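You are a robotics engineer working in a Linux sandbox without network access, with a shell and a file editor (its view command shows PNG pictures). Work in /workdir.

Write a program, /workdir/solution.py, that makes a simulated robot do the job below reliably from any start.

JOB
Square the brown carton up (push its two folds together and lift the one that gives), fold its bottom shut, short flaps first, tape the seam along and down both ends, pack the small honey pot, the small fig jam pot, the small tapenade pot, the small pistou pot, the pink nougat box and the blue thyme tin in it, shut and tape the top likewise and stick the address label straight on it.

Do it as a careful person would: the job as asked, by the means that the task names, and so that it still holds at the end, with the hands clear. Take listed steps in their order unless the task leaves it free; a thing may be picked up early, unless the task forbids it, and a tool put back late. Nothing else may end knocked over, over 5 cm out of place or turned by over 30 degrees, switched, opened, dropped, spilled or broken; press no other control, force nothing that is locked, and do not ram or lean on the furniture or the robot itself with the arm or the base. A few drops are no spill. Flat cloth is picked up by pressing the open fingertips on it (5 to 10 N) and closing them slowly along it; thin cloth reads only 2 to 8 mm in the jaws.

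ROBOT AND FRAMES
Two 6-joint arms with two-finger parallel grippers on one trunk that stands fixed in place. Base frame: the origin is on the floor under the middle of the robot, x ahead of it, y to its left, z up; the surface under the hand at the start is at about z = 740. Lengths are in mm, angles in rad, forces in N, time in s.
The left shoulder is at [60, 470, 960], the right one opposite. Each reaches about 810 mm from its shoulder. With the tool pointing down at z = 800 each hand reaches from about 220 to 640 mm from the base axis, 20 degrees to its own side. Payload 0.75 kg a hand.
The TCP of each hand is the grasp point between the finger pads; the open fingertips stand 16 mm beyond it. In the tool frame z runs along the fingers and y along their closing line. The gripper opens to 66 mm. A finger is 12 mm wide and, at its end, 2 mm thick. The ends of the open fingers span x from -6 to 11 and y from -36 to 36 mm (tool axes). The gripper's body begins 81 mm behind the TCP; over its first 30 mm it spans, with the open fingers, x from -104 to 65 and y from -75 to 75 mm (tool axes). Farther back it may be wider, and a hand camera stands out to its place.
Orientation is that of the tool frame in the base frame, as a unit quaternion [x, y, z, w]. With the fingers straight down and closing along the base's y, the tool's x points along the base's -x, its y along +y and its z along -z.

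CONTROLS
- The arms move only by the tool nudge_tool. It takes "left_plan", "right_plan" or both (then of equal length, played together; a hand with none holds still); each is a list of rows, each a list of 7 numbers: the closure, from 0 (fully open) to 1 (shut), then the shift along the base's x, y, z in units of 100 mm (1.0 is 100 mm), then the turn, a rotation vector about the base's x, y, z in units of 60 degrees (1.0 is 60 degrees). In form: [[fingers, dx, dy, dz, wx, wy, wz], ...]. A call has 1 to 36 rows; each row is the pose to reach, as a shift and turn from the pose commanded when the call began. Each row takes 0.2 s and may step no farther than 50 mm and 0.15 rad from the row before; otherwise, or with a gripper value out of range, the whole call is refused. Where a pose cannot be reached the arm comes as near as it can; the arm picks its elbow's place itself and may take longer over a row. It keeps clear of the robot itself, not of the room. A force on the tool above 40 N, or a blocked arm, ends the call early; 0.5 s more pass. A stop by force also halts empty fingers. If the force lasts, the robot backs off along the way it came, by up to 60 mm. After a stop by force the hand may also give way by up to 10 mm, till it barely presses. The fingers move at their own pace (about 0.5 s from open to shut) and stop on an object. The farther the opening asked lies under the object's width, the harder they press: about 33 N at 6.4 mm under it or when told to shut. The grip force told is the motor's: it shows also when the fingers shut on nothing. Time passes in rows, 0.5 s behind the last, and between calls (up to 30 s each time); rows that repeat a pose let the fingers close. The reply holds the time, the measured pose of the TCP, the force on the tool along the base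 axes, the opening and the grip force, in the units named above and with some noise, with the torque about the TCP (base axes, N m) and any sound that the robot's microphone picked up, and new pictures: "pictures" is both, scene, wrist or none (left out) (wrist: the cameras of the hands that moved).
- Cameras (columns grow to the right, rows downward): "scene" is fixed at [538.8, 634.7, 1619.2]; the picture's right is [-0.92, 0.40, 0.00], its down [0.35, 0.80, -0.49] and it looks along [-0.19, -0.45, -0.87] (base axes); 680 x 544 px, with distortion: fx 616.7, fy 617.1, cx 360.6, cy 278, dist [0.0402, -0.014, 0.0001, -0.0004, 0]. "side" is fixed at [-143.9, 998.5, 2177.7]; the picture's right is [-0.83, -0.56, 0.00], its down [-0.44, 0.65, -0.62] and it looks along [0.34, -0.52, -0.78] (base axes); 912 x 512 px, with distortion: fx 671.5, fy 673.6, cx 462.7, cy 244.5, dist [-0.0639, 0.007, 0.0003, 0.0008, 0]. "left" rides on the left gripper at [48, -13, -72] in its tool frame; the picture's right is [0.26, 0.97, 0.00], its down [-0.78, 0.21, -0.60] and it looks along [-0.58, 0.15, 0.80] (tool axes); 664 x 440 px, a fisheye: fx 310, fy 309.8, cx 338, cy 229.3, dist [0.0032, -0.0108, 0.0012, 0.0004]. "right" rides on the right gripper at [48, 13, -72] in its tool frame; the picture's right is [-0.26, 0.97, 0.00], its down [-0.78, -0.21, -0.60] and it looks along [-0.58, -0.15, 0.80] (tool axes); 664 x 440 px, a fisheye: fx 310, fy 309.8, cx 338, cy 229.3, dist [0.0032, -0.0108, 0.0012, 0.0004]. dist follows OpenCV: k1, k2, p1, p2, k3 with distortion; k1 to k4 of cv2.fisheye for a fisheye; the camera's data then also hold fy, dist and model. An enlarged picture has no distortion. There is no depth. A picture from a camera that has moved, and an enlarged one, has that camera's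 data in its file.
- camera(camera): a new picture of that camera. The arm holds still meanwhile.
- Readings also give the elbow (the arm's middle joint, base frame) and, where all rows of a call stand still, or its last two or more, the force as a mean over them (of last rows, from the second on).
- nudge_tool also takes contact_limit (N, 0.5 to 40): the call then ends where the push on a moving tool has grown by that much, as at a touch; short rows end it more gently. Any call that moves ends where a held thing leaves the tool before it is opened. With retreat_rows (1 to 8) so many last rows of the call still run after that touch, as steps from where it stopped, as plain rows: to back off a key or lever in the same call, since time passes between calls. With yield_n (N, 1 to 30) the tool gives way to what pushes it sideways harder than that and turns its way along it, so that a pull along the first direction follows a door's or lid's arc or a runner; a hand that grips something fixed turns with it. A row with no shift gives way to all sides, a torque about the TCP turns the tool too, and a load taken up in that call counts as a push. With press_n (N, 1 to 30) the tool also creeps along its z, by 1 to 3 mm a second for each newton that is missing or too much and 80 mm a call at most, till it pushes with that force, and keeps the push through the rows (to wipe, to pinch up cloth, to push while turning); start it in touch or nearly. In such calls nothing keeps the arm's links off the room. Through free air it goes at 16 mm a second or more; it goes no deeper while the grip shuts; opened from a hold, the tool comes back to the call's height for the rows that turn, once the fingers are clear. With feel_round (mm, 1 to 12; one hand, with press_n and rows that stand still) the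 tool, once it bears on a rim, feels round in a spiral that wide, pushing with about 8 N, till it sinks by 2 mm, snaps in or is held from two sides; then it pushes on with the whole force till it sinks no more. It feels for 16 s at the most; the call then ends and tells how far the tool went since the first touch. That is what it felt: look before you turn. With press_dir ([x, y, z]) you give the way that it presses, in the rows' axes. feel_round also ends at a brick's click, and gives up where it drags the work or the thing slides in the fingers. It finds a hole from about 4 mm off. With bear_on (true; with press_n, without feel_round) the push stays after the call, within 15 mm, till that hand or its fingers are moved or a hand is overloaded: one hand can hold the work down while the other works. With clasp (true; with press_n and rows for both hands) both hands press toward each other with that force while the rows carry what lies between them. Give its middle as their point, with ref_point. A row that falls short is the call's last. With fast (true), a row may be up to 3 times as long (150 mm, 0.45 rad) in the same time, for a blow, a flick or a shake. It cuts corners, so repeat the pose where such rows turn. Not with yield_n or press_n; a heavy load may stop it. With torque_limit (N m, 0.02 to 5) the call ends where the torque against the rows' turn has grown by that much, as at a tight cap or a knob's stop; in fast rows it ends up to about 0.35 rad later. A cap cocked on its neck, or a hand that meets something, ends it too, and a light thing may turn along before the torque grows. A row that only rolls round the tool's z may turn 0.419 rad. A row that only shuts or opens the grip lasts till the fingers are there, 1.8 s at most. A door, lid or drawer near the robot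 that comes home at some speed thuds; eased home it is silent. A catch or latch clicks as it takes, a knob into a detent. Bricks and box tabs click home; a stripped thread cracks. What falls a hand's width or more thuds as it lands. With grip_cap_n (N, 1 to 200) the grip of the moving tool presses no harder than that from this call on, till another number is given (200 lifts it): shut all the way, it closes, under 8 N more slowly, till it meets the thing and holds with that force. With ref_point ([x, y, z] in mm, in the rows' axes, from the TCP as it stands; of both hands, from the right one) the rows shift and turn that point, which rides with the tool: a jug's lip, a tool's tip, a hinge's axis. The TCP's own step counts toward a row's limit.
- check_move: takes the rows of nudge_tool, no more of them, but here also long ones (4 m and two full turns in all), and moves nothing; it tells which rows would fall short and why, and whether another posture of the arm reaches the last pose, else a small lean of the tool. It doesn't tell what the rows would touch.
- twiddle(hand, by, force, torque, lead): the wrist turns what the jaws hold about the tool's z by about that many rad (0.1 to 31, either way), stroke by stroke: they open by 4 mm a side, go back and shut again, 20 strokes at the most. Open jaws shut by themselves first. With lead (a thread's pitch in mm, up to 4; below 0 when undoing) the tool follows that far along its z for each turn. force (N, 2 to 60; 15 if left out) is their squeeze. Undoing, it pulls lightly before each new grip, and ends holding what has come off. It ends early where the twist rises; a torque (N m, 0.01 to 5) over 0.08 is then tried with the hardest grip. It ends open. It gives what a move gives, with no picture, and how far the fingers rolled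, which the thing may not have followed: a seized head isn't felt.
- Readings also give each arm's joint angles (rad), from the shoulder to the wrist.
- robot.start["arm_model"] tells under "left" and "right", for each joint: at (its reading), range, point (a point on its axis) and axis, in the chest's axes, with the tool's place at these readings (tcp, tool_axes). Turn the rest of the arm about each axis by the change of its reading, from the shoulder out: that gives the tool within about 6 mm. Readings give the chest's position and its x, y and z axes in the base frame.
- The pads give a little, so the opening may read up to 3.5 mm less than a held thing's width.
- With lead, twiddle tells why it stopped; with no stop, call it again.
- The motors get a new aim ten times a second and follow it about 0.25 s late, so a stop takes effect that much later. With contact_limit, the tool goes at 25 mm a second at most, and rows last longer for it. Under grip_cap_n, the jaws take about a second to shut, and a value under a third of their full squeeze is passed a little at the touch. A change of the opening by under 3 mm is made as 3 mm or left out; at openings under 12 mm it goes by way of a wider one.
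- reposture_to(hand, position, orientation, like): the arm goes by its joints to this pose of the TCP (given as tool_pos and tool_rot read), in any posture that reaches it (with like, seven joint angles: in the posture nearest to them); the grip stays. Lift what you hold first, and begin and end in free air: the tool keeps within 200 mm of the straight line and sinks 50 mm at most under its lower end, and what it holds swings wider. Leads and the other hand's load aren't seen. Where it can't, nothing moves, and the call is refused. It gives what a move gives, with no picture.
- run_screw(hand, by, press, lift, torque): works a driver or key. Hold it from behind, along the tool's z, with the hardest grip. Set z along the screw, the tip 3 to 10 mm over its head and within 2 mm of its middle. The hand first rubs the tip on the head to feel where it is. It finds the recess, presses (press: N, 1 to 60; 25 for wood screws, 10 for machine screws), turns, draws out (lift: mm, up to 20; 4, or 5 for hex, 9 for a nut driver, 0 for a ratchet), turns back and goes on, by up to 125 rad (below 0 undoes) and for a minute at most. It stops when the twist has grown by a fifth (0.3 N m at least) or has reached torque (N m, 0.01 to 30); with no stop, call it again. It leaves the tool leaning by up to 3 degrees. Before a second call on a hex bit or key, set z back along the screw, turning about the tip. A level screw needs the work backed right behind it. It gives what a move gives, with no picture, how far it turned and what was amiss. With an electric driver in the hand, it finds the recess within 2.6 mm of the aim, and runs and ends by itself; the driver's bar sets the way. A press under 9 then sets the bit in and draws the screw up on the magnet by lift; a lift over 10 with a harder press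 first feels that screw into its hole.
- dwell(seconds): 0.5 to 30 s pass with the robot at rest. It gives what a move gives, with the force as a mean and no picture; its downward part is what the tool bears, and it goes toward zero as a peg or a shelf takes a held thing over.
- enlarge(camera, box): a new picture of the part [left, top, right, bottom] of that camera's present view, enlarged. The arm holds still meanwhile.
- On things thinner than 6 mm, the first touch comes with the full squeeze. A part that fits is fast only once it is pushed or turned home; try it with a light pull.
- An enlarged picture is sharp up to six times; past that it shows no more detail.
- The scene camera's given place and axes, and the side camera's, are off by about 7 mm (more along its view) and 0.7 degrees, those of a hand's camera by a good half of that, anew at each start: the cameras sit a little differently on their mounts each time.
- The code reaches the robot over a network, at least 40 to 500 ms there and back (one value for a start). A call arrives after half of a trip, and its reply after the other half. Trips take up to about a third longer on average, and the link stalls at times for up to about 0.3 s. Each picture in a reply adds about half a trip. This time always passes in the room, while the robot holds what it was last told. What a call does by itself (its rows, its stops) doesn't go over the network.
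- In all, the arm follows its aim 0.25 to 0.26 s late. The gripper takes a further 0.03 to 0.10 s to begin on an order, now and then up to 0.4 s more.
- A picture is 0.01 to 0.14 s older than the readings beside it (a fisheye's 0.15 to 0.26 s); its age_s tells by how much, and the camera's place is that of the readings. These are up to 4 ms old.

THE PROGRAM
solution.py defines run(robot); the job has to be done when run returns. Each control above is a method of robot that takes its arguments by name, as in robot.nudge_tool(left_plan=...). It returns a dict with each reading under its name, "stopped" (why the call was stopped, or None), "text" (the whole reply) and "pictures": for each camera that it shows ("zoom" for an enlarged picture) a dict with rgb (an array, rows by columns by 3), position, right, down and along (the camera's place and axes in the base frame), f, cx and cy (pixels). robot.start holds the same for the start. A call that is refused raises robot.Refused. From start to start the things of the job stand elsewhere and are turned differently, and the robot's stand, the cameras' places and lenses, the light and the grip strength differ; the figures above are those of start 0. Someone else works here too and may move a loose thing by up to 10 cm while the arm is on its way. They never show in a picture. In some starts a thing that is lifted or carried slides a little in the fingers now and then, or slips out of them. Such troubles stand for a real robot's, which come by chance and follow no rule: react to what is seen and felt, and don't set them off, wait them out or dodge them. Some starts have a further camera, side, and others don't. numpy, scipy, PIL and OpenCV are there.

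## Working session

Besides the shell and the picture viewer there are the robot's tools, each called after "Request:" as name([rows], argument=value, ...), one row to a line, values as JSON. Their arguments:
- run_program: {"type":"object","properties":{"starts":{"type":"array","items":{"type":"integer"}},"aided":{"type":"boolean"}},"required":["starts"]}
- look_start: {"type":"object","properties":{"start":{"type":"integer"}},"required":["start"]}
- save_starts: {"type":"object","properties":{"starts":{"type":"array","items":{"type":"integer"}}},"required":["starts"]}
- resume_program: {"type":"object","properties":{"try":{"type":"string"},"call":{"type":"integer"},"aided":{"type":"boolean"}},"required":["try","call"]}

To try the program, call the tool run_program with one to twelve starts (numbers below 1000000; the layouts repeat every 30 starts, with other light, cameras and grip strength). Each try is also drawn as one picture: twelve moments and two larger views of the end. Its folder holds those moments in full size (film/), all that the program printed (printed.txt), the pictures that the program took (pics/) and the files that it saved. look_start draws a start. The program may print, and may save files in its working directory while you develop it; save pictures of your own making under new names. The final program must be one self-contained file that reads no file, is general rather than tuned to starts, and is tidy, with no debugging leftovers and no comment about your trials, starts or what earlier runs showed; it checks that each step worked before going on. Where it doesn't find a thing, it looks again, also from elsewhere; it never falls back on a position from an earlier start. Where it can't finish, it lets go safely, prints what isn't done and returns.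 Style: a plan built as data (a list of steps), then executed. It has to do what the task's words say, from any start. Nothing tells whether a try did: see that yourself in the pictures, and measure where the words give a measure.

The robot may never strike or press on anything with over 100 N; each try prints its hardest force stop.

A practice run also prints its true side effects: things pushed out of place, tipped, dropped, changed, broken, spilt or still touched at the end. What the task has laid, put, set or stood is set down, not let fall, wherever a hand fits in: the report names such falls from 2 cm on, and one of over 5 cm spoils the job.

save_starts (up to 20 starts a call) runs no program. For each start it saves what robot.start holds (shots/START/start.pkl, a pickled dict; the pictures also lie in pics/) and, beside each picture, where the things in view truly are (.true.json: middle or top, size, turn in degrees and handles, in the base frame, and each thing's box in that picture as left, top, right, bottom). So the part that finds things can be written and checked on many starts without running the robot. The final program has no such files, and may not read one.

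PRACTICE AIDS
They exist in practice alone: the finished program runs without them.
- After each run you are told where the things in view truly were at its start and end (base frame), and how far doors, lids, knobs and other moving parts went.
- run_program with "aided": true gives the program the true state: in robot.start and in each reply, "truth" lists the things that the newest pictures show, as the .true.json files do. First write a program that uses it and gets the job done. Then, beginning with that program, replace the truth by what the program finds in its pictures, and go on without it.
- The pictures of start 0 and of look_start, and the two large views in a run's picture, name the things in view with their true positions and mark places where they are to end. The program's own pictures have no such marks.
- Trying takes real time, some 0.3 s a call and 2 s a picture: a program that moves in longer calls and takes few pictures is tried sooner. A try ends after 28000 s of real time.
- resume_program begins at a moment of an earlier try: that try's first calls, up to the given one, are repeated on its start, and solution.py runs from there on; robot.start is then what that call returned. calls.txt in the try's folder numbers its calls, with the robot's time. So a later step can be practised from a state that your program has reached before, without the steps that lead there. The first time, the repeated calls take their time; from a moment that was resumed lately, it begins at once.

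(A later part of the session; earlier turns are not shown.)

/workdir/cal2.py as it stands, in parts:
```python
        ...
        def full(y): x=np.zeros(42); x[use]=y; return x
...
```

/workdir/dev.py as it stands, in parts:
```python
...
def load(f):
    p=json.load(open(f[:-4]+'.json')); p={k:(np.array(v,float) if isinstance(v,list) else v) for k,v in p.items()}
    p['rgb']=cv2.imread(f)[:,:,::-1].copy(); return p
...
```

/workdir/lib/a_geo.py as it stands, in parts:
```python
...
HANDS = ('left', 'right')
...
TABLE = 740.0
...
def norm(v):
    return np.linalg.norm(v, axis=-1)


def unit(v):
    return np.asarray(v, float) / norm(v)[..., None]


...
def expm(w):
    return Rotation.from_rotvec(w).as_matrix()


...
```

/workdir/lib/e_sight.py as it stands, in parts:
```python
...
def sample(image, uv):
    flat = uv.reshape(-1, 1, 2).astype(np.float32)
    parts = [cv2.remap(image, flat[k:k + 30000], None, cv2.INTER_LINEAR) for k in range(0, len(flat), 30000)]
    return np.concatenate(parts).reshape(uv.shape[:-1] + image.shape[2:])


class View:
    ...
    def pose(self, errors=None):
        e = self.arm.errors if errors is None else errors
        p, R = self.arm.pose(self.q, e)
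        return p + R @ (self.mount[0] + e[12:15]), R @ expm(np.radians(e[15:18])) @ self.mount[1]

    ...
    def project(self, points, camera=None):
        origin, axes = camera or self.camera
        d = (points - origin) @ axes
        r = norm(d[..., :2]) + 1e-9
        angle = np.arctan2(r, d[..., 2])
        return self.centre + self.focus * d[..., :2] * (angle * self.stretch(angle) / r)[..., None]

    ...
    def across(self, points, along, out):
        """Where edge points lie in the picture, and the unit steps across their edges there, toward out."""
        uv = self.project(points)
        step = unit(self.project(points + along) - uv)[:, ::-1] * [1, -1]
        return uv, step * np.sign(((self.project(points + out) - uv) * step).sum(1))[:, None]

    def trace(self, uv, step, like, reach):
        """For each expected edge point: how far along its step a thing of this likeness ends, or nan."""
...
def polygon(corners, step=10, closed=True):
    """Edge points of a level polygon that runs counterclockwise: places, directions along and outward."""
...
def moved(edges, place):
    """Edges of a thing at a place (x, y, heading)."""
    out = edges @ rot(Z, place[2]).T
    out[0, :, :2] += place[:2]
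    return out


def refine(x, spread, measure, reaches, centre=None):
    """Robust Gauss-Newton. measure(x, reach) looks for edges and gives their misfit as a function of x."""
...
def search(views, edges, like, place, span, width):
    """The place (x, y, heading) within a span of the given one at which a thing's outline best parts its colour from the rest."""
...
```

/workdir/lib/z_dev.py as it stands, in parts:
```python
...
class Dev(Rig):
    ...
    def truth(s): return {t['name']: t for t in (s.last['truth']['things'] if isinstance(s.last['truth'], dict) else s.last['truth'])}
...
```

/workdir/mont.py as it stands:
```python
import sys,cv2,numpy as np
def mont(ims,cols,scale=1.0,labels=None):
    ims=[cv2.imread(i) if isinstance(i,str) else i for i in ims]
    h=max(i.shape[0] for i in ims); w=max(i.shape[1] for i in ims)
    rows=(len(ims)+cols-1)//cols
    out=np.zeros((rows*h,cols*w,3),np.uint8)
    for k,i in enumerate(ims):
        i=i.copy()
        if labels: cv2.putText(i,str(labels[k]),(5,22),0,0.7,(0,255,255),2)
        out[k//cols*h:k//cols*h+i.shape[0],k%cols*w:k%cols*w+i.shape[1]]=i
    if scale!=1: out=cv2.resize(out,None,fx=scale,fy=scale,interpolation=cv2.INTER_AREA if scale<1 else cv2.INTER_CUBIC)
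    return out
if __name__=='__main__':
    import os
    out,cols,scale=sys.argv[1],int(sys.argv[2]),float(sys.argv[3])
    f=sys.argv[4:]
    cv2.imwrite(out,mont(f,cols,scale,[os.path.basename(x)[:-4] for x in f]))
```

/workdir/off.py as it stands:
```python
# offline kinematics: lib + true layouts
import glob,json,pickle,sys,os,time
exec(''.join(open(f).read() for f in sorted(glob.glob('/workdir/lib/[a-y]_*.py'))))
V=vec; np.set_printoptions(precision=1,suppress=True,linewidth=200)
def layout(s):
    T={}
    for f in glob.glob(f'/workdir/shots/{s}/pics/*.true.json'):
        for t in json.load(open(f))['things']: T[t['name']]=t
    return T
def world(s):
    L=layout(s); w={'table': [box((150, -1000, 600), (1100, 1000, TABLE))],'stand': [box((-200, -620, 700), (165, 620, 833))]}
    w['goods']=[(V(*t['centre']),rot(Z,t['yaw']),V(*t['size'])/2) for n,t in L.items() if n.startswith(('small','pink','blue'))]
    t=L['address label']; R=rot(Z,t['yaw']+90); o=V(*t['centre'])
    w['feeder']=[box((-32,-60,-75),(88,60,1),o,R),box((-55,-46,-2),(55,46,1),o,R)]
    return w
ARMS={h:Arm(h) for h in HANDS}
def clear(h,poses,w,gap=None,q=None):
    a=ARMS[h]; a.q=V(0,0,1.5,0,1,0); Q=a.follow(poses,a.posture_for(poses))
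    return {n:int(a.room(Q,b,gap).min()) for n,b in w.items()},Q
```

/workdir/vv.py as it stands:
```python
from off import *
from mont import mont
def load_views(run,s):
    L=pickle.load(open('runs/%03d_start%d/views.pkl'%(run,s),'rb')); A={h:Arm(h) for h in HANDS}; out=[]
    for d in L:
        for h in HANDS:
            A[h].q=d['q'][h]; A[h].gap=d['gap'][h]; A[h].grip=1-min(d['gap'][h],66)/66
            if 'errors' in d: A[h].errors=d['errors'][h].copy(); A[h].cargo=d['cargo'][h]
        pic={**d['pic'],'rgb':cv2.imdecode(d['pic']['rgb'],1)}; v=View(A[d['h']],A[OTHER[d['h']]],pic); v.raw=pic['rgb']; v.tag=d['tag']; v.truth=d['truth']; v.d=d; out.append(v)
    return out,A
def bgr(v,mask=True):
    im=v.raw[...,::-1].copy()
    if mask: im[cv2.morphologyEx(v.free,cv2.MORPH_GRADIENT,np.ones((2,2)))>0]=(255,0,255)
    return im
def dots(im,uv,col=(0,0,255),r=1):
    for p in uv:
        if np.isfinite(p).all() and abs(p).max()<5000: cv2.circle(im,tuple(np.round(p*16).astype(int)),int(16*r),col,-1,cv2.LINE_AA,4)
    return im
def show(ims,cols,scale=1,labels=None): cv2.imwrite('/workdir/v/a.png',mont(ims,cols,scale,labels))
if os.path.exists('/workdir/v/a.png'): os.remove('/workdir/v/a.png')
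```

```bash
cd /workdir && for f in e21 e32 e33 e9 e11 e15 e19; do echo "#### $f"; cat exp/$f.py; done
```

```text
#### e21
def gun(g):
    t=g.truth().get('red tape gun')
    if t:
        p,R=g.arms['right'].pose(); print('    gun',t['centre'],t['yaw'],t['tilt'],'handle',R.T@(V(*t['handles'][0])-p),'centre',R.T@(V(*t['centre'])-p),'F',g.force('right'),g.arms['right'].gap)
    for n,t in g.truth().items():
        if 'tape' in n and 'tapen' not in n and 'gun' not in n: print('   ',t)
def run(robot):
    g=Dev(robot); P=g.P
    k=Carton(V(401.5,-52,881),EYE3,(66,66,0,0)); c=k.at(0,0,RIM)
    def upd(**f): k.flaps.update(f); g.things['carton']=k.boxes()
    upd()
    RH=aim(-Z,-Y)
    H=lambda z,y=-22: tip_at(c+V(0,y,z),rot(X,max(0,z-100)*.5)@RH,0)
    g.travel('right',H(120),H(0)); g.go(right=[H(100),H(60)]); g.go(right=H(-10),step=10); P(); upd(far=96,near=96)
    R0=aim(sin(75)*X-cos(75)*Z,Z)
    def Rp(h,a,back=0,grip=1):
        o,A=k.flap(h,a); R=rot(X,a*SIDE[h])@R0; return tip_at(o+70*A[:,1]-78*X-back*R[:,2],R,grip)
    g.travel('left',Rp('left',0,65),*[Rp('left',a) for a in(0,40,78)])
    g.go(left=[Rp('left',0,55,.5),Rp('left',0,0,.5)]); g.go(left=Rp('left',0),hold=2)
    g.go(left=[Rp('left',a) for a in(15,30,45,60,82)],step=10); P()
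    g.go(left=[Rp('left',a) for a in(60,42)],step=10); g.go(left=Rp('left',42,0,.6),hold=2); upd(left=40); g.go(left=Rp('left',42,65,.6)); P()
    RL=aim(-sin(60)*Y-cos(60)*Z,Z)
    L=lambda y,z,x=15: tip_at(c+V(x,y,z),RL,0)
    g.travel('left',L(130,110),L(60,70),L(-15,0))
    g.go(right=[H(5,-22),H(100,-22),H(120,-22)]); P()
    g.travel('right',Rp('right',0,65),*[Rp('right',a) for a in(0,40,78)])
    g.go(right=[Rp('right',0,55,.5),Rp('right',0,0,.5)]); g.go(right=Rp('right',0),hold=2); P()
    g.go(right=[Rp('right',a) for a in(15,30,45,60,82)],step=10); P(); upd(right=80)
    g.go(left=[L(75,90),L(50,62)]); P('','scene')
    g.go(left=[L(20,45),L(-15,26)],step=10); P()
    g.go(left=L(-15,12),step=8); P()
    g.go(right=Rp('right',80,0,.85),hold=2); g.go(right=Rp('right',80,65,.85)); P()
    for z in (0,-10): g.go(left=L(-15,z),step=5,hold=1); P()
    upd(left=90,right=90,far=90,near=90)
    g.shot('scene',c,170); g.m['k']=k.__dict__; g.save('shut')
    o=V(581.5,-450.5,769); held=lambda o,G,grip=None:(o+G@GUN_HOLD,G@DOWN,grip)
    p,R,_=held(o,EYE3); g.travel('right',(p+90*Z,R),(p,R)); g.things.pop('gun')
    g.go(right=[(p+50*Z,R,.3),(p,R,.3)],step=15); g.go(right=(p,R,1),hold=3); gun(g)
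    a=g.arms['right']; a.cargo=(np.vstack([box_skin(b) for b in GUN_BOXES])-GUN_HOLD)@DOWN
    def W(th,ph,yaw,dz=0,dy=0):
        G=rot(Z,yaw)@rot(Y,ph)@rot(X,th); z=740-(GUN_RIM@G.T)[:,2].min()+dz
        return held(V(o[0]-10,o[1]+dy,z),G)
    g.go(right=[W(8,3,0),W(16,6,0),W(30,10,-3),W(45,15,-6),W(60,22,-10),W(70,30,-14)],step=10,turn=4)
    a.load=(.4,V(-75,15,5))
    g.go(right=W(75,35,-14,100),step=10,hold=2); P('','scene'); gun(g); g.save('gun')
#### e32
def run(robot):
    g=Dev(robot); k=Carton(V(405,-24,787),rot(Z,-8),(90,90,90,90),90); g.things['carton']=k.boxes()
    def lab(tag):
        t=g.truth().get('address label'); print(tag,g.n,t and {k:v for k,v in t.items() if k!='name'},g.arms['right'].gap,g.lag('right'),g.lag('left'))
    g.travel('left',tip_at(V(380,200,960),DOWN))
    Rt=lambda t,A=EYE3:A@aim(cos(t)*X-sin(t)*Z,Y)
    p0=V(437+13,-265,815); W=lambda p,t,grip=None,A=EYE3:tip_at(p,Rt(t,A),grip,(3.5,0,16))
    g.go(right=(None,None,.6)); g.travel('right',W(p0-50*X+10*Z,15),W(p0,15)); g.go(right=W(p0-25*X+3*Z,15)); g.settle('right')
    g.go(right=W(p0,15),step=8); g.cam('right'); g.go(right=(None,None,1),hold=3); lab('pinched'); g.cam('right'); g.save('pinched')
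    g.go(right=[W(p0+V(-4,0,8),10),W(p0+V(-15,0,30),5)],step=5); lab('up'); g.shot('scene',p0,100)
    g.go(right=[W(p0+V(-40,0,90),5)],step=10); lab('free'); g.shot('scene',p0+V(0,0,60),130); g.cam('right'); g.save('free')
#### e33
def run(robot):
    g=Dev(robot); k=Carton(V(405,-24,787),rot(Z,-8),(90,90,90,90),90); g.things['carton']=k.boxes()
    def lab(tag):
        t=g.truth().get('address label'); print(tag,g.n,t and ((V(*t['centre'])-k.at(0,0,RIM+2))@k.axes,t['yaw'],t['tilt'],t['foot_top_z']),g.arms['right'].gap,g.lag('right'),g.lag('left'))
    Rt=lambda t:k.axes@aim(cos(t)*X-sin(t)*Z,Y); y0=38; TOP=RIM+2
    W=lambda x,z,t,grip=None:tip_at(k.at(x,y0,TOP+z),Rt(t),grip,(3.5,0,16))
    RL=k.axes@aim(-sin(60)*Y-cos(60)*Z,Z)
    L=lambda x,y,z,f=0,grip=None:(*tip_at(k.at(x,y0+y,TOP+z),RL,grip,(-2,0,16)),V(0,0,-f,0,0,0))
    g.go(left=(None,None,.6)); g.travel('left',L(27,120,70),L(27,0,0))
    g.go(right=[W(-38,70,5)]); g.go(right=W(-38,42,5),step=10); g.settle('right'); lab('over'); g.cam('scene')
    g.go(right=[W(-38,25,5)],step=4); lab('touch')
    g.go(right=[W(-41,14,14),W(-42,6,22)],step=4,turn=3); lab('down'); g.shot('scene',k.at(0,y0,TOP),110)
    g.go(left=[L(27,0,30),L(27,0,0),L(27,0,0,8)],step=10); lab('held')
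    g.go(left=L(12,0,0,8),step=5); lab('held2')
    g.go(right=(None,None,.85),hold=2); lab('open')
    g.go(right=[W(-70,6,22),W(-100,25,22)],step=5); lab('out'); g.shot('scene',k.at(0,y0,TOP),110)
    g.go(right=W(-110,80,22)); g.save('out')
    g.go(left=[L(-34,0,0,8),L(34,0,0,8)],step=8); lab('wiped')
    g.go(left=[L(34,0,0,0),L(34,0,20),L(20,130,90)]); lab('end'); g.shot('scene',k.at(0,y0,TOP),110); g.shot('side',k.at(0,y0,TOP),110)
#### e9
def run(robot):
    g=Rig2(robot,state=STATE); k=g.state(None)['brown carton']; c=V(*k['centre']); c[2]=740; Q=rot(Z,k['yaw']+90)
    T=lambda t: Q@rot(X,t)@DOWN
    W=lambda y,z: c+Q@V(0,y,z)
    def L(y,z,t): R=Q@rot(X,-t)@rot(Z,90)@DOWN; return (W(y,z)-R@V(9,0,16),R)
    def P(): p,R=g.true('left'); print('  tips',p+R@V(9,0,16)-c,g.force('left'),g.tp('right',-33)-c,g.force('right'),end=''); g.state(None)
    g.go(left=[L(112,40,22),L(112,14,22)],right=[tip(W(-305,40),T(16),-33),tip(W(-305,14),T(16),-33)]); P()
    g.go(left=L(112,2.5,22),right=tip(W(-305,9.5),T(16),-33),step=5,hold=1); P()
    for d in (4,22):
        g.go(left=L(105-d,3,22),right=tip(W(-295+d,9.5),T(16),-33),step=3,hold=1); P()
    def C(a,d,s=0): a=np.radians(a); return W(-105-(190-s)*np.cos(a)+d,3.5+(190-s)*np.sin(a))
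    g.go(right=tip(C(7,22),T(16),-33),step=4,hold=3); P()
    g.go(left=L(90,4,24),right=tip(C(11,18),T(45),-33),step=4,turn=.04,hold=3); P()
    for a,s in((20,12),(32,20),(45,25)):
        c=c-12*Y
        g.go(left=L(98,4,24),right=tip(C(a,6,s)-s*.3*Z,T(45),-33),step=5); P()
    g.shot('scene',W(-90,40),300)
    c=c-40*Y
    g.go(left=L(104,4,24),right=tip(C(60,0,25),T(45),-33),step=8,turn=.04); P()
    g.go(left=L(107,8,41),turn=.04); P()
    for a in (75,90):
        g.go(right=tip(C(a,-3,25),T(45),-33),step=8); P()
    g.go(right=tip(C(90,-30,25),T(45),-33),step=4); P(); g.call('dwell',seconds=3); g.state()
#### e11
def run(robot):
    g=Rig2(robot,state=STATE); g.state(); c=V(403,22,740); Q=rot(Z,-2)
    T=lambda t: Q@rot(X,t)@DOWN
    W=lambda y,z: c+Q@V(0,y,z)
    def P(): print('  r',g.tp('right',-33)-c,g.tp('right',-33)-g.aim['right'][0]-g.aim['right'][1]@V(0,-33,16),g.force('right'),end=''); g.state(None)
    def C(a,s=0): a=np.radians(a); return W(-105-(190-s)*np.cos(a),3.5+(190-s)*np.sin(a))
    for a in (125,140,150):
        g.go(right=tip(C(a,10)-4*Z,T(25),-33),step=8); P()
    for aa in ((140,130,120),(110,100),(90,),(80,),(70,)):
        g.go(right=[tip(C(a,-1),T(25),-33) for a in aa],step=8); P()
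    g.go(right=tip(C(70,-50),T(30),-33),step=25); g.state()
#### e15
def run(robot):
    g=Rig2(robot,state=STATE); T=g.state(); 
    def ctr():
        T=g.truth(); l,r=(V(*T[f'brown carton {n} bottom flap']['pivot']) for n in SIDES); return (l+r)/2,unit(l-r)
    c,e=ctr(); print(c,e); Q=np.column_stack([np.cross(e,Z),e,Z])
    def H(h,a,t,s=65,off=2):
        k=-SG[h]; R=Q@rot(X,-k*t)@rot(Z,90*k)@DOWN; a=np.radians(a)
        return (c+Q@V(0,k*(105-s*np.sin(a)+off*np.cos(a)),s*np.cos(a)+off*np.sin(a))-R@V(4,0,16),R,1)
    B=lambda *a,**k: {h:H(h,*a,**k) for h in SIDES}
    def P():
        print('  ',*[f'{g.true(h)[0]-g.aim[h][0]} {g.force(h)}' for h in SIDES],end=''); g.state(None)
    g.go(**{h:(g.aim[h][0]+V(-20,-SG[h]*70,130),None) for h in SIDES})
    for h in SIDES:
        p,R,_=H(h,0,45,80,70); g.jump(h,p,R,ik(h,p,R))
    g.go(**B(0,45,65,12),hold=2); g.state(); P()
    for a,t in((15,45),(30,45),(45,45),(30,45),(15,45),(0,45)):
        g.go(**B(a,t,65,5),step=8); P()
    for a,t in((30,45),(60,45),(90,35),(75,40),(60,45),(45,45),(30,45)):
        g.go(**B(a,t,65,5),step=8); P()
    g.state()
    for a,t in((60,45),(90,35),(110,25),(130,15),(110,25),(90,35),(70,40),(50,45)):
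        g.go(**B(a,t,65,5),step=8); P()
        if a==130: g.state()
    g.state()
#### e19
def run(robot):
    g=Rig2(robot,state=STATE); T=g.state(None); P=lambda:PP(g)
    c0=V(425,27,926.5); c=V(410,-50,926.5); Q0=rot(Z,68.7); Q=np.eye(3)
    def F(k,a,s,off=0,e=0): a=np.radians(a); return V(e,k*(95-s*np.sin(a)+off*np.cos(a)),s*np.cos(a)+off*np.sin(a))
    # yaw by the left long flap
    g.go(left=(g.aim['left'][0]+V(-20,60,50),None),right=(g.aim['right'][0]+V(0,-90,70),None))
    def Y_(f,back=0,grip=1,dz=0):
        q=rot(Z,68.7*(1-f)); R=q@frame(V(-.0,0,-1),Y); R=q@rot(Y,-10*f+15*(1-f))@frame(-Z,Y); return (*tip(c0+(c-c0)*f+q@F(1,0,66)-back*R[:,2]+dz*Z,R),grip)
    g.jump('left',*Y_(0,50)[:2],branch('left',[Y_(f) for f in(0,.5,1)]))
    g.go(left=Y_(0,45,.5)); g.go(left=Y_(0,0,.5)); g.go(left=Y_(0),hold=2); P()
    g.go(left=[Y_(f,dz=2) for f in(0,.2,.4,.6,.8,1)]+[Y_(1)],step=12,turn=.07); P()
    g.go(left=Y_(1,0,.6),hold=2); g.go(left=(Y_(1,40)[0]+V(-10,0,0),None)); g.go(left=(g.aim['left'][0]+V(-60,70,10),None)); g.state(); print(carton(g)); g.save('yawed')
```

```bash
cd /workdir && cat > t13.py <<'E'
from vv import *
Vs,A=load_views(62,3)
print([(v.tag,v.d['h'][0]) for v in Vs])
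for s in (3,6,9,15,18,28):
    W,_=load_views(62,s)
    for n in W[0].truth:
        if n in W[-1].truth and 'centre' in W[0].truth[n]:
            d=norm(V(*W[0].truth[n]['centre'])-V(*W[-1].truth[n]['centre']))
            if d>1: print(s,n,d)
print({k:v for k,v in Vs[0].truth.items() if 'carton' in k and ('wall' in k or k=='brown carton')})
show([bgr(Vs[i]) for i in (1,2,3,4,6,8)],3,.8)
E
python3 t13.py
```

```text
[('start', 'l'), ('start', 'r'), ('cal', 'r'), ('cal', 'r'), ('cal', 'r'), ('cal', 'r'), ('cal', 'r'), ('cal', 'r'), ('cal', 'r'), ('val', 'r'), ('val', 'r'), ('val', 'r'), ('side', 'r'), ('side', 'r'), ('side', 'r'), ('cal', 'l'), ('cal', 'l'), ('cal', 'l'), ('cal', 'l'), ('cal', 'l'), ('cal', 'l'), ('cal', 'l'), ('val', 'l'), ('val', 'l'), ('val', 'l'), ('side', 'l'), ('side', 'l'), ('side', 'l')]
{'brown carton': {'name': 'brown carton', 'centre': [440.0, 125.0, 742.0], 'size': [210.0, 91.0, 4.0], 'yaw': -90.0, 'tilt': 0, 'foot_top_z': [740.0, 743.0]}, 'brown carton back wall': {'name': 'brown carton back wall', 'centre': [440.0, -65.0, 752.0], 'moves': 'turns', 'axis': [-1.0, 0.0, 0.0], 'pivot': [440.0, -170.0, 750.0], 'now': 178.0, 'shut_open': [90.0, 0.0]}, 'brown carton left wall': {'name': 'brown carton left wall', 'centre': [440.0, 135.0, 749.0], 'moves': 'turns', 'axis': [-1.0, 0.0, 0.0], 'pivot': [440.0, 40.0, 751.0], 'now': 2.0, 'shut_open': [90.0, 0.0]}}
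```

View /workdir/v/a.png

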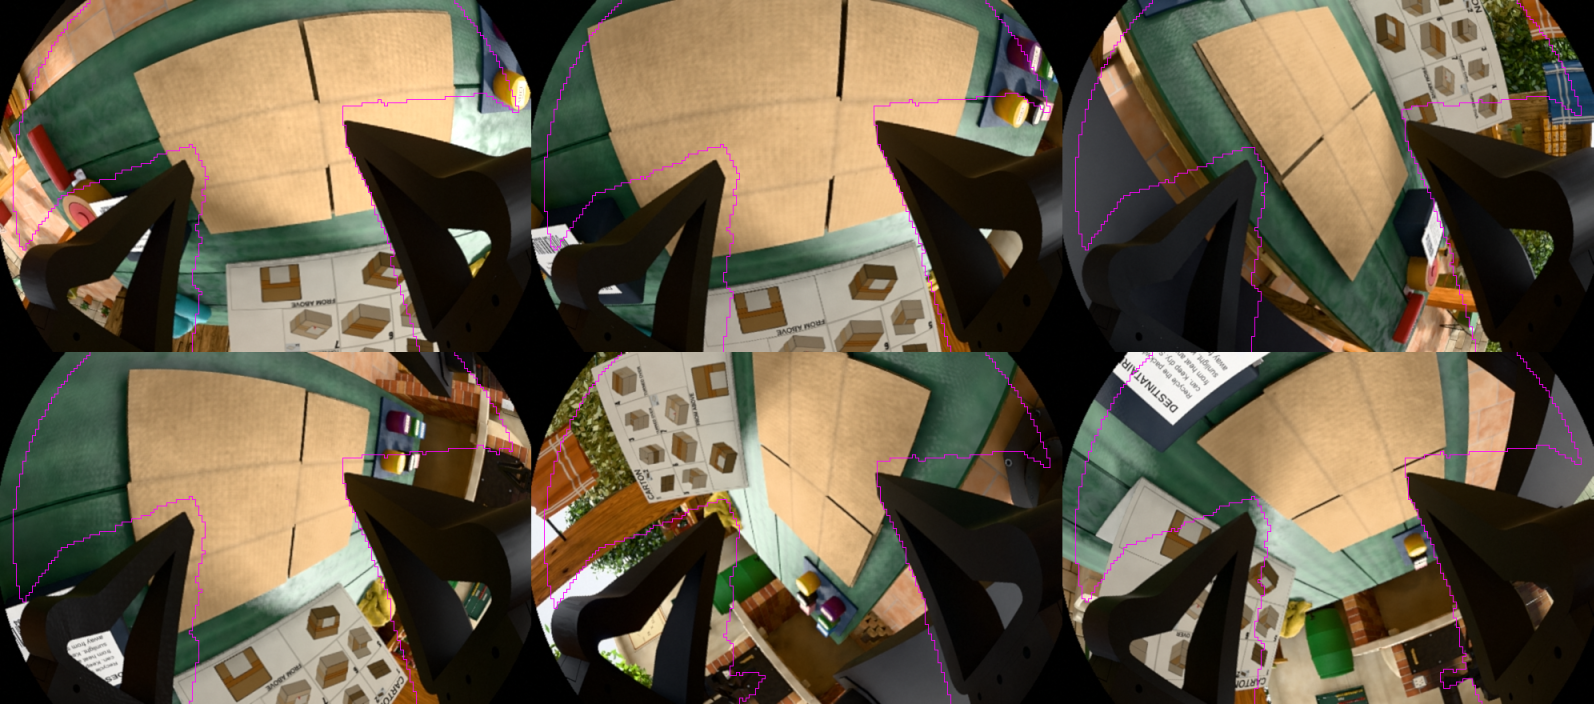

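```bash
cd /workdir && cat > t14.py <<'E'
from vv import *
np.set_printoptions(precision=2,suppress=True)
def flat_outline():
    half=[(42,105),(42,101),(138,101),(138,-81),(48,-81),(48,-89),(141.5,-89),(141.5,-291),(45.5,-291),(45.5,-295)]
    ring=[(-x,y) for x,y in half]+half[::-1]
    return polygon([(x,y,TABLE+np.interp(y,(-85,105),(13.5,7))) for x,y in ring],8)
FLAT=flat_outline()
def nudged(camera,x): return camera[0]+x[:3],expm(np.radians(x[3:]))@camera[1]
def sight(view,place):
    edges=moved(FLAT,place); home=view.camera
    def measure(x,reach):
        view.camera=nudged(home,x); uv,st=view.across(*edges); d=view.trace(uv,st,brown,reach); ok=np.isfinite(d)
        measure.found=ok,(uv+st*d[:,None])[ok],st[ok],(sample(view.free,uv)>.5).sum(); tg=measure.found[1]
        return lambda x:((view.project(edges[0,ok],nudged(home,x))-tg)*st[ok]).sum(1)
    x=refine(np.zeros(6),V(20,20,20,4,4,4),measure,(25,18,12,8,5,3)); r=measure(x,3)(x); cam=view.camera; view.camera=home
    return measure.found,r,cam
if __name__=='__main__':
    OUT={}; ims=[]
    for s in (3,6,9,15,18,28):
        Vs,A=load_views(62,s); k=Vs[0].truth['brown carton']; true=V(*k['centre'][:2],k['yaw']+90); OUT[s]=[]; line=''
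        for i,v in enumerate(Vs):
            if v.tag=='side': continue
            t=time.time(); p,sc=search([v],FLAT,brown,V(420,95,5),(110,110,30),14); t=time.time()-t
            f,r,cam=sight(v,p); OUT[s].append((i,p,f,r,cam)); g=(abs(r)<1).sum()/f[3]
            line+=' %s%d:%.2f/%.2f/%d'%(v.d['h'][0],i,sc,g,f[3])
            if g<.6: ims.append(dots(bgr(v,0),v.project(moved(FLAT,p)[0],cam),r=2))
        print(s,'%.2f'%t,line)
    pickle.dump(OUT,open('/tmp/o14.pkl','wb'))
    if ims: show(ims[:12],4,.6)
E
python3 t14.py
```

```text
3 0.26  l0:0.14/0.88/32 r1:0.45/0.85/178 r2:0.33/0.81/150 r3:0.49/0.89/235 r4:0.48/0.88/190 r5:0.43/0.87/176 r6:0.48/0.84/195 r7:0.32/0.98/222 r8:0.47/0.91/170 r9:0.40/0.87/179 r10:0.40/0.80/169 r11:0.34/0.82/133 l15:0.37/0.78/141 l16:0.43/0.91/203 l17:0.34/0.82/189 l18:0.37/0.96/197 l19:0.35/0.92/217 l20:0.19/0.94/210 l21:0.39/0.88/179 l22:0.39/0.83/181 l23:0.44/0.84/178 l24:0.24/0.88/130
6 0.24  l0:0.16/0.84/63 r1:0.26/0.59/158 r2:0.27/0.74/139 r3:0.34/0.59/219 r4:0.26/0.53/194 r5:0.39/0.75/178 r6:0.45/0.73/222 r7:0.35/0.59/218 r8:0.46/0.88/182 r9:0.33/0.74/178 r10:0.38/0.73/175 r11:0.21/0.75/129 l15:0.34/0.73/152 l16:0.39/0.85/202 l17:0.41/0.82/196 l18:0.39/0.82/180 l19:0.44/0.80/221 l20:0.32/0.97/216 l21:0.37/0.86/185 l22:0.42/0.83/182 l23:0.46/0.77/178 l24:0.23/0.85/124
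9 0.22  l0:0.16/0.79/81 r1:0.37/0.75/146 r2:0.39/0.78/146 r3:0.51/0.77/204 r4:0.44/0.87/194 r5:0.38/0.85/176 r6:0.33/0.87/227 r7:0.41/0.92/221 r8:0.42/0.87/179 r9:0.47/0.83/183 r10:0.43/0.82/176 r11:0.32/0.83/135 l15:0.36/0.78/145 l16:0.37/0.83/168 l17:0.38/0.82/185 l18:0.37/0.86/170 l19:0.35/0.89/218 l20:0.25/0.92/213 l21:0.31/0.87/181 l22:0.44/0.82/182 l23:0.42/0.81/181 l24:0.23/0.81/119
15 0.24  l0:0.13/0.43/35 r1:0.41/0.56/174 r2:0.31/0.68/140 r3:0.32/0.90/235 r4:0.29/0.75/176 r5:0.35/0.66/174 r6:0.36/0.70/185 r7:0.29/0.85/220 r8:0.32/0.87/181 r9:0.44/0.68/177 r10:0.38/0.68/155 r11:0.30/0.76/140 l15:0.32/0.80/142 l16:0.52/0.89/205 l17:0.41/0.91/189 l18:0.39/0.91/176 l19:0.38/0.92/214 l20:0.43/0.91/217 l21:0.41/0.86/182 l22:0.39/0.85/182 l23:0.41/0.84/176 l24:0.23/0.83/127
18 0.22  l0:0.15/0.28/47 r1:0.40/0.83/170 r2:0.34/0.81/143 r3:0.52/0.85/210 r4:0.47/0.89/192 r5:0.44/0.91/188 r6:0.40/0.96/197 r7:0.52/0.93/219 r8:0.45/0.91/176 r9:0.41/0.81/184 r10:0.38/0.84/177 r11:0.29/0.80/134 l15:0.30/0.80/149 l16:0.53/0.90/233 l17:0.37/0.85/178 l18:0.35/0.93/190 l19:0.41/0.95/212 l20:0.41/0.92/216 l21:0.44/0.89/189 l22:0.37/0.84/182 l23:0.38/0.81/165 l24:0.19/0.81/124
28 0.28  l0:0.15/0.24/75 r1:0.35/0.80/160 r2:0.27/0.81/147 r3:0.46/0.83/207 r4:0.36/0.88/191 r5:0.28/0.86/196 r6:0.35/0.87/212 r7:0.34/0.85/184 r8:0.30/0.78/170 r9:0.45/0.85/179 r10:0.33/0.83/154 r11:0.27/0.76/120 l15:0.36/0.83/158 l16:0.38/0.80/215 l17:0.35/0.85/178 l18:0.39/0.86/164 l19:0.41/0.99/202 l20:0.33/0.90/209 l21:0.33/0.76/193 l22:0.44/0.80/172 l23:0.40/0.80/162 l24:0.29/0.83/155
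```

```bash
cd /workdir && cat > t15.py <<'E'
from t14 import *
OUT=pickle.load(open('/tmp/o14.pkl','rb'))
def finger_edges():
    parts=[]
    for s in(-1,1):
        for a,b,o in ((V(4.96,29.98,12),V(-4.14,32.35,-14),V(-1,-1,0)),(V(11.6,31.16,12),V(17.14,41.55,-14),V(1,1,0))):
            t=np.linspace(.12,1,14)[:,None]; parts.append(np.stack([a+(b-a)*t,unit(b-a)+0*t,o+0*t])*[1,s,1])
    return np.concatenate(parts,1)
FE=finger_edges()
def mount(views):
    import copy; v=copy.copy(views[0]); v.rgb=np.mean([w.rgb for w in views],0); v.free=np.ones_like(v.free)
    cam=lambda x:(v.mount[0]+x[:3],expm(np.radians(x[3:]))@v.mount[1])
    def measure(x,reach):
        v.camera=cam(x); uv,st=v.across(*FE); d=v.trace(uv,st,dark,reach); ok=np.isfinite(d); tg=(uv+st*d[:,None])[ok]
        return lambda x:((v.project(FE[0,ok],cam(x))-tg)*st[ok]).sum(1)
    x=refine(np.zeros(6),V(2.6,2.6,2.6,.15,.15,.15),measure,(25,12,6,3)); return x,np.median(abs(measure(x,3)(x)))
SP=V(1,1,1,2,2,4,4,4,4,.4,.4,.4,1,1,1,.15,.15,.15)
ALL=[]
for s in OUT:
    Vs,A=load_views(62,s); k=Vs[0].truth['brown carton']; true=V(*k['centre'][:2],k['yaw']+90)
    M={h:mount([v for v in Vs if v.d['h']==h and v.tag=='cal']) for h in HANDS}
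    def res(x,S):
        out=[]
        for i,p,f,r,cam in S:
            v=Vs[i]; e=x[:18] if v.d['h']=='left' else x[18:36]; out.append(((v.project(moved(FLAT,x[36:])[0,f[0]],v.pose(e))-f[1])*f[2]).sum(1))
        return out
    S=[o for o in OUT[s] if Vs[o[0]].tag=='cal' or o[0]==1]; T=[o for o in OUT[s] if Vs[o[0]].tag=='val']
    x0=np.r_[np.zeros(12),M['left'][0],np.zeros(12),M['right'][0],S[0][1]]
    t=time.time(); x=refine(x0,np.r_[SP,SP,50,50,20],lambda x,reach:lambda x:np.concatenate(res(x,S)),(200,60,20,6,3,3)); t=time.time()-t
    print(s,'%.1fs'%t,'place err',x[36:]-true,'mount res',[round(M[h][1],2) for h in HANDS]); print('  L',x[:18]); print('  R',x[18:36])
    print('  med',[round(np.median(abs(r)),2) for r in res(x,S)],'val',[round(np.median(abs(r)),2) for r in res(x,T)])
    # tip error at validation views: independent camera vs model
    es=[]
    for i,p,f,r,cam in S+T:
        v=Vs[i]; e=x[:18] if v.d['h']=='left' else x[18:36]; home=v.pose(e); P=moved(FLAT,x[36:])[0,f[0]]
        y=refine(np.zeros(6),V(5,5,5,1,1,1),lambda y,reach:lambda y:((v.project(P,nudged(home,y))-f[1])*f[2]).sum(1),(6,3,3)); c=nudged(home,y)
        tipc=(v.arm.pose(v.q,e)[0]-home[0])@home[1]; es.append(c[0]+c[1]@tipc-v.arm.pose(v.q,e)[0])
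        r=((v.project(P,c)-f[1])*f[2]).sum(1); R=np.full(FLAT.shape[1],np.nan); R[f[0]]=r*norm(P-c[0])/310; ALL.append(R)
    es=np.array(es); print('  tip err cal',es[:len(S)].std(0),'val',es[len(S):].mean(0),es[len(S):].std(0))
    OUT[s]=x
pickle.dump(OUT,open('/tmp/o15.pkl','wb'))
ALL=np.array(ALL); seg=np.cumsum(np.r_[0,(norm(np.diff(FLAT[1],axis=0))>.01)|(norm(np.diff(FLAT[0],axis=0))>9)])
for k in range(seg.max()+1):
    m=seg==k; print(FLAT[0,m].mean(0).round(),FLAT[2,m][0].round(),np.nanpercentile(ALL[:,m],[16,50,84]),round(np.isfinite(ALL[:,m]).mean(),2))
E
python3 t15.py
```

```text
3 0.5s place err [ 2.19 -3.63 -0.57] mount res [np.float64(0.16), np.float64(0.09)]
  L [ 0.42  0.46 -0.01 -0.01 -1.43  8.2  -0.54 -1.29  0.85  0.16 -0.47 -0.07  3.77  2.27  1.02 -0.   -0.04 -0.04]
  R [-0.16  0.31 -0.57 -1.05  2.1  -0.48  0.57  1.42 -0.58 -0.11  0.01 -0.03  0.5   2.11  3.37 -0.14  0.03 -0.05]
  med [np.float64(0.28), np.float64(0.45), np.float64(0.46), np.float64(0.28), np.float64(0.27), np.float64(0.36), np.float64(0.2), np.float64(0.2), np.float64(0.8), np.float64(0.4), np.float64(0.39), np.float64(0.26), np.float64(0.37), np.float64(0.2), np.float64(0.33)] val [np.float64(0.76), np.float64(0.55), np.float64(0.58), np.float64(0.66), np.float64(0.77), np.float64(0.37)]
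  tip err cal [0.62 0.81 0.48] val [-0.84 -0.86 -0.04] [0.67 1.05 0.5 ]
6 0.4s place err [ 0.09 -0.47  0.25] mount res [np.float64(0.38), np.float64(0.39)]
  L [-0.82 -0.31  0.13  2.28 -0.04  1.79  0.55 -1.18  0.4   0.12  0.1   0.13  0.39 -2.45  0.43 -0.17 -0.01  0.1 ]
  R [-0.39  0.23 -0.24  1.08 -0.04 -0.83 -0.51  1.04 -1.26 -0.02 -0.21 -0.06 -2.32  2.62  4.76 -0.11 -0.14 -0.11]
  med [np.float64(0.31), np.float64(0.85), np.float64(0.27), np.float64(0.63), np.float64(0.41), np.float64(0.58), np.float64(0.44), np.float64(0.28), np.float64(0.86), np.float64(0.43), np.float64(0.38), np.float64(0.23), np.float64(0.39), np.float64(0.17), np.float64(0.27)] val [np.float64(0.27), np.float64(0.8), np.float64(0.54), np.float64(0.51), np.float64(0.83), np.float64(0.39)]
  tip err cal [1.   1.96 0.76] val [-0.67  0.01 -0.04] [0.8  0.81 0.53]
9 0.4s place err [-3.17 -0.77 -0.26] mount res [np.float64(0.22), np.float64(0.28)]
  L [-0.96 -0.46  0.23  3.7   0.67  2.1   0.57 -0.13  0.87  0.05  0.26  0.15 -1.09  1.97  1.68  0.07 -0.08 -0.06]
  R [-0.5  -0.31 -0.16  1.32  1.66 -1.87 -0.41  0.15 -1.26  0.09  0.43 -0.08  0.23  2.86  3.48 -0.17 -0.22 -0.1 ]
  med [np.float64(0.31), np.float64(0.47), np.float64(0.54), np.float64(0.34), np.float64(0.24), np.float64(0.22), np.float64(0.18), np.float64(0.22), np.float64(0.51), np.float64(0.26), np.float64(0.32), np.float64(0.32), np.float64(0.25), np.float64(0.23), np.float64(0.21)] val [np.float64(0.35), np.float64(0.37), np.float64(0.58), np.float64(0.42), np.float64(0.47), np.float64(0.6)]
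  tip err cal [0.83 0.3  0.68] val [-0.5  -0.36 -0.01] [0.36 0.58 0.44]
15 0.4s place err [-2.31 -0.66 -0.01] mount res [np.float64(0.13), np.float64(0.18)]
  L [-0.42  0.01 -0.04  0.97  1.71 -0.77  1.55 -2.32  0.34  0.18 -0.13  0.07 -0.86  4.15  5.31 -0.08 -0.16  0.02]
  R [ 1.23 -0.07 -0.22 -4.18 -0.18 -2.2  -1.68  2.42 -0.58 -0.27  0.24  0.2   1.51 -4.58  1.86  0.25 -0.36 -0.  ]
  med [np.float64(1.59), np.float64(1.0), np.float64(0.29), np.float64(0.57), np.float64(0.64), np.float64(0.37), np.float64(0.32), np.float64(0.29), np.float64(0.43), np.float64(0.2), np.float64(0.19), np.float64(0.19), np.float64(0.31), np.float64(0.18), np.float64(0.19)] val [np.float64(0.57), np.float64(0.82), np.float64(0.6), np.float64(0.56), np.float64(0.44), np.float64(0.48)]
  tip err cal [3.76 1.78 1.96] val [ 0.7  -0.48 -0.5 ] [2.39 1.34 0.83]
18 0.4s place err [ 2.91 -2.91 -0.45] mount res [np.float64(0.11), np.float64(0.13)]
  L [ 0.62 -0.11 -0.13 -0.27 -1.93 -0.64 -1.08 -0.8   1.17  0.23  0.12 -0.1   0.32  3.21 -1.48 -0.11  0.05  0.  ]
  R [-0.53  0.09 -0.17  0.33  1.65  2.88  1.12  0.89 -1.62 -0.06 -0.17 -0.09 -1.07  2.35  2.99 -0.06 -0.13 -0.06]
  med [np.float64(0.36), np.float64(0.39), np.float64(0.35), np.float64(0.37), np.float64(0.24), np.float64(0.25), np.float64(0.23), np.float64(0.23), np.float64(0.43), np.float64(0.42), np.float64(0.3), np.float64(0.24), np.float64(0.28), np.float64(0.19), np.float64(0.29)] val [np.float64(0.91), np.float64(0.28), np.float64(0.46), np.float64(0.84), np.float64(0.35), np.float64(0.57)]
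  tip err cal [0.4  0.67 0.42] val [-0.49 -0.33  0.12] [0.38 0.95 0.35]
28 0.5s place err [ 1.24  1.77 -0.03] mount res [np.float64(0.1), np.float64(0.18)]
  L [-0.84 -0.2   0.22  2.16  0.21 -0.11  2.08  0.23  1.79 -0.06  0.16  0.14  0.16  0.47  0.2  -0.05  0.06  0.  ]
  R [ 1.31 -0.07  0.7  -3.16 -3.21 -0.09 -2.22 -0.29 -0.95 -0.23 -0.49  0.21  0.15 -1.74 -4.33 -0.06  0.19 -0.03]
  med [np.float64(0.4), np.float64(0.29), np.float64(0.27), np.float64(0.4), np.float64(0.32), np.float64(0.43), np.float64(0.4), np.float64(0.35), np.float64(0.35), np.float64(0.36), np.float64(0.18), np.float64(0.19), np.float64(0.14), np.float64(0.24), np.float64(0.26)] val [np.float64(0.51), np.float64(0.38), np.float64(0.36), np.float64(0.31), np.float64(0.28), np.float64(0.33)]
  tip err cal [0.38 0.6  0.48] val [-0.27 -0.24 -0.22] [0.42 0.21 0.94]
[-90. 101. 747.] [0. 1. 0.] [-0.42 -0.11  0.12] 0.74
[-138.   10.  750.] [-1.  0.  0.] [-0.44  0.07  0.31] 0.68
[-93. -81. 753.] [ 0. -1.  0.] [-2.27 -1.3  -0.42] 0.89
[-95. -89. 754.] [0. 1. 0.] [-1.75 -0.7  -0.22] 0.88
[-142. -190.  754.] [-1.  0.  0.] [-0.2   0.    0.23] 0.75
[   0. -292.  754.] [ 0. -1.  0.] [-0.41 -0.05  0.33] 0.62
[ 142. -190.  754.] [1. 0. 0.] [-0.26 -0.02  0.28] 0.82
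[ 95. -89. 754.] [0. 1. 0.] [-1.57 -0.59 -0.25] 0.98
[ 93. -81. 753.] [ 0. -1.  0.] [-2.05 -1.21 -0.36] 0.97
[138.  10. 750.] [1. 0. 0.] [-0.25  0.08  0.4 ] 0.73
[ 48. 103. 747.] [0. 1. 0.] [-0.45  0.02  0.53] 0.6
```

```bash
cd /workdir && sed -i 's/(138,-81),(48,-81),(48,-89),(141.5,-89)/(138,-82.2),(48,-82.2),(48,-88.3),(141.5,-88.3)/' t14.py && python3 t14.py >/dev/null && sed -i "s/SP=V(1,1,1,2,2,4,4,4,4,.4,.4,.4,1,1,1,.15,.15,.15)/SP=V(1,1,1,2,2,4,4,4,4,.4,.4,.4,4,4,4,.25,.25,.25)/; s/print('  L',x\[:18\]); print('  R',x\[18:36\])/print('  L',M['left'][0],x[12:18]-M['left'][0]); print('  R',M['right'][0],x[30:36]-M['right'][0])/; /print('  med'/d" t15.py && python3 t15.py | head -24
```

```text
3 0.4s place err [ 2.57 -3.64 -0.61] mount res [np.float64(0.16), np.float64(0.09)]
  L [ 5.42  2.89 -0.65  0.    0.02 -0.05] [-2.39 -0.88  2.68 -0.05 -0.   -0.03]
  R [ 1.66  1.29  2.6  -0.    0.02 -0.03] [-1.74  0.59  1.75 -0.19  0.05 -0.  ]
  tip err cal [0.87 0.38 0.59] val [-0.68 -0.27  0.14] [0.89 0.55 0.58]
6 0.5s place err [ 0.76 -0.24  0.18] mount res [np.float64(0.38), np.float64(0.39)]
  L [ 1.42 -1.43 -0.83 -0.04  0.    0.07] [-1.62 -1.72  2.   -0.24  0.04 -0.  ]
  R [-1.4   1.57  3.32  0.03 -0.   -0.09] [-1.37  0.76  2.84 -0.17 -0.16 -0.01]
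  tip err cal [1.05 2.06 0.85] val [-1.11 -0.29 -0.13] [0.86 0.57 0.5 ]
9 0.5s place err [-2.53 -0.85 -0.26] mount res [np.float64(0.22), np.float64(0.28)]
  L [-0.28  2.89  0.73  0.02  0.   -0.08] [-1.44 -0.87  2.16  0.06 -0.06 -0.  ]
  R [ 1.18  1.38  2.53  0.02  0.01 -0.07] [-1.23  1.1   2.18 -0.22 -0.26 -0.01]
  tip err cal [0.89 0.88 0.54] val [-0.48 -0.28  0.06] [0.51 0.54 0.54]
15 0.5s place err [-1.87 -1.05 -0.07] mount res [np.float64(0.13), np.float64(0.18)]
  L [ 0.08  5.54  3.43 -0.03  0.01 -0.01] [-1.49 -1.56  3.2  -0.1  -0.17  0.01]
  R [ 3.14 -4.57  0.62  0.03  0.    0.01] [-1.52  0.27  2.34  0.23 -0.43 -0.01]
  tip err cal [3.86 1.44 1.69] val [ 0.43 -0.53 -0.12] [1.69 0.96 0.7 ]
18 0.5s place err [ 3.23 -3.   -0.47] mount res [np.float64(0.11), np.float64(0.13)]
  L [ 1.7   3.99 -2.47 -0.02  0.01 -0.02] [-2.23 -0.7   1.78 -0.1   0.12  0.01]
  R [ 0.16  1.48  1.86  0.01  0.   -0.04] [-1.74  1.01  1.86 -0.06 -0.11  0.  ]
  tip err cal [0.39 0.45 0.58] val [-0.48  0.13  0.14] [0.49 0.34 0.36]
28 0.4s place err [ 1.35  1.43 -0.01] mount res [np.float64(0.1), np.float64(0.18)]
  L [ 0.4   1.32 -1.1  -0.    0.   -0.02] [-0.6  -0.72  2.12 -0.02  0.07  0.  ]
  R [ 1.06 -3.02 -5.25  0.03 -0.   -0.  ] [-1.56  2.42  0.77  0.03  0.27 -0.01]
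  tip err cal [0.34 0.43 0.52] val [-0.29 -0.01 -0.13] [0.43 0.55 0.6 ]
```

```bash
cd /workdir && cat > t16.py <<'E'
exec(open('t15.py').read().split('ALL=[]')[0])
SP=V(1,1,1,2,2,4,4,4,4,.4,.4,.4,.3,.3,.3,.2,.2,.2)
D=[]
P0,AL,OU=FLAT
G=np.zeros((6,)+P0.shape)
G[0]=OU*((abs(OU[:,0])>.9)&(P0[:,1]>-85))[:,None]; G[1]=OU*((abs(OU[:,0])>.9)&(P0[:,1]<-85))[:,None]
G[2]=OU*(P0[:,1]>100.5)[:,None]*(abs(OU[:,1:2])>.9); G[3]=OU*(P0[:,1]<-290.5)[:,None]*(abs(OU[:,1:2])>.9)
G[4]=Y*((abs(P0[:,1]+85)<4)&(abs(OU[:,1])>.9))[:,None]*0; G[5]=Z*np.clip((P0[:,1:2]+85)/190,0,1)
for s in OUT:
    Vs,A=load_views(62,s); M={h:mount([v for v in Vs if v.d['h']==h and v.tag=='cal']) for h in HANDS}
    S=[o for o in OUT[s] if Vs[o[0]].tag in('cal','val')]; x0=np.r_[np.zeros(12),M['left'][0],np.zeros(12),M['right'][0],S[0][1]]; D.append([Vs,S,x0,x0])
def res(Vs,S,x,g):
    F=FLAT.copy(); F[0]+=np.tensordot(g,G,1); F=moved(F,x[36:])
    return np.concatenate([((Vs[i].project(F[0,f[0]],Vs[i].pose(x[:18] if Vs[i].d['h']=='left' else x[18:36]))-f[1])*f[2]).sum(1) for i,p,f,r,cam in S])
sp=np.r_[SP,SP,50,50,20]
for d in D:
    x=refine(np.r_[d[2],np.zeros(6)],np.r_[sp,np.ones(6)*3],lambda x,reach:lambda x:res(d[0],d[1],x[:39],x[39:]),(200,60,20,6,3,3)); print(x[39:],np.median(abs(res(d[0],d[1],x[:39],x[39:]))),x[6:9],x[24:27])
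E
python3 t16.py
```

```text
[ 0.64  0.88  1.29  1.9   0.   -0.14] 0.2516851094970405 [-0.61 -0.22  0.09] [ 0.62  0.27 -1.49]
[0.76 1.01 1.5  2.07 0.   0.3 ] 0.28673780792819625 [0.51 0.6  0.7 ] [-0.47 -0.66 -2.04]
[ 0.65  0.8   1.29  1.78  0.   -0.12] 0.2282520715489013 [0.44 1.36 0.07] [-0.37 -1.35 -2.38]
[0.53 1.02 1.51 1.99 0.   0.11] 0.2417042751185806 [ 1.69 -1.48 -0.26] [-1.65  1.48 -1.33]
[0.49 0.85 1.32 1.62 0.   0.23] 0.24034212824728352 [-1.15 -0.17  0.93] [ 1.22  0.27 -1.74]
[ 0.42  0.67  1.23  1.23  0.   -0.14] 0.23966610049192136 [2.03 1.25 0.78] [-2.2  -1.2  -0.38]
```

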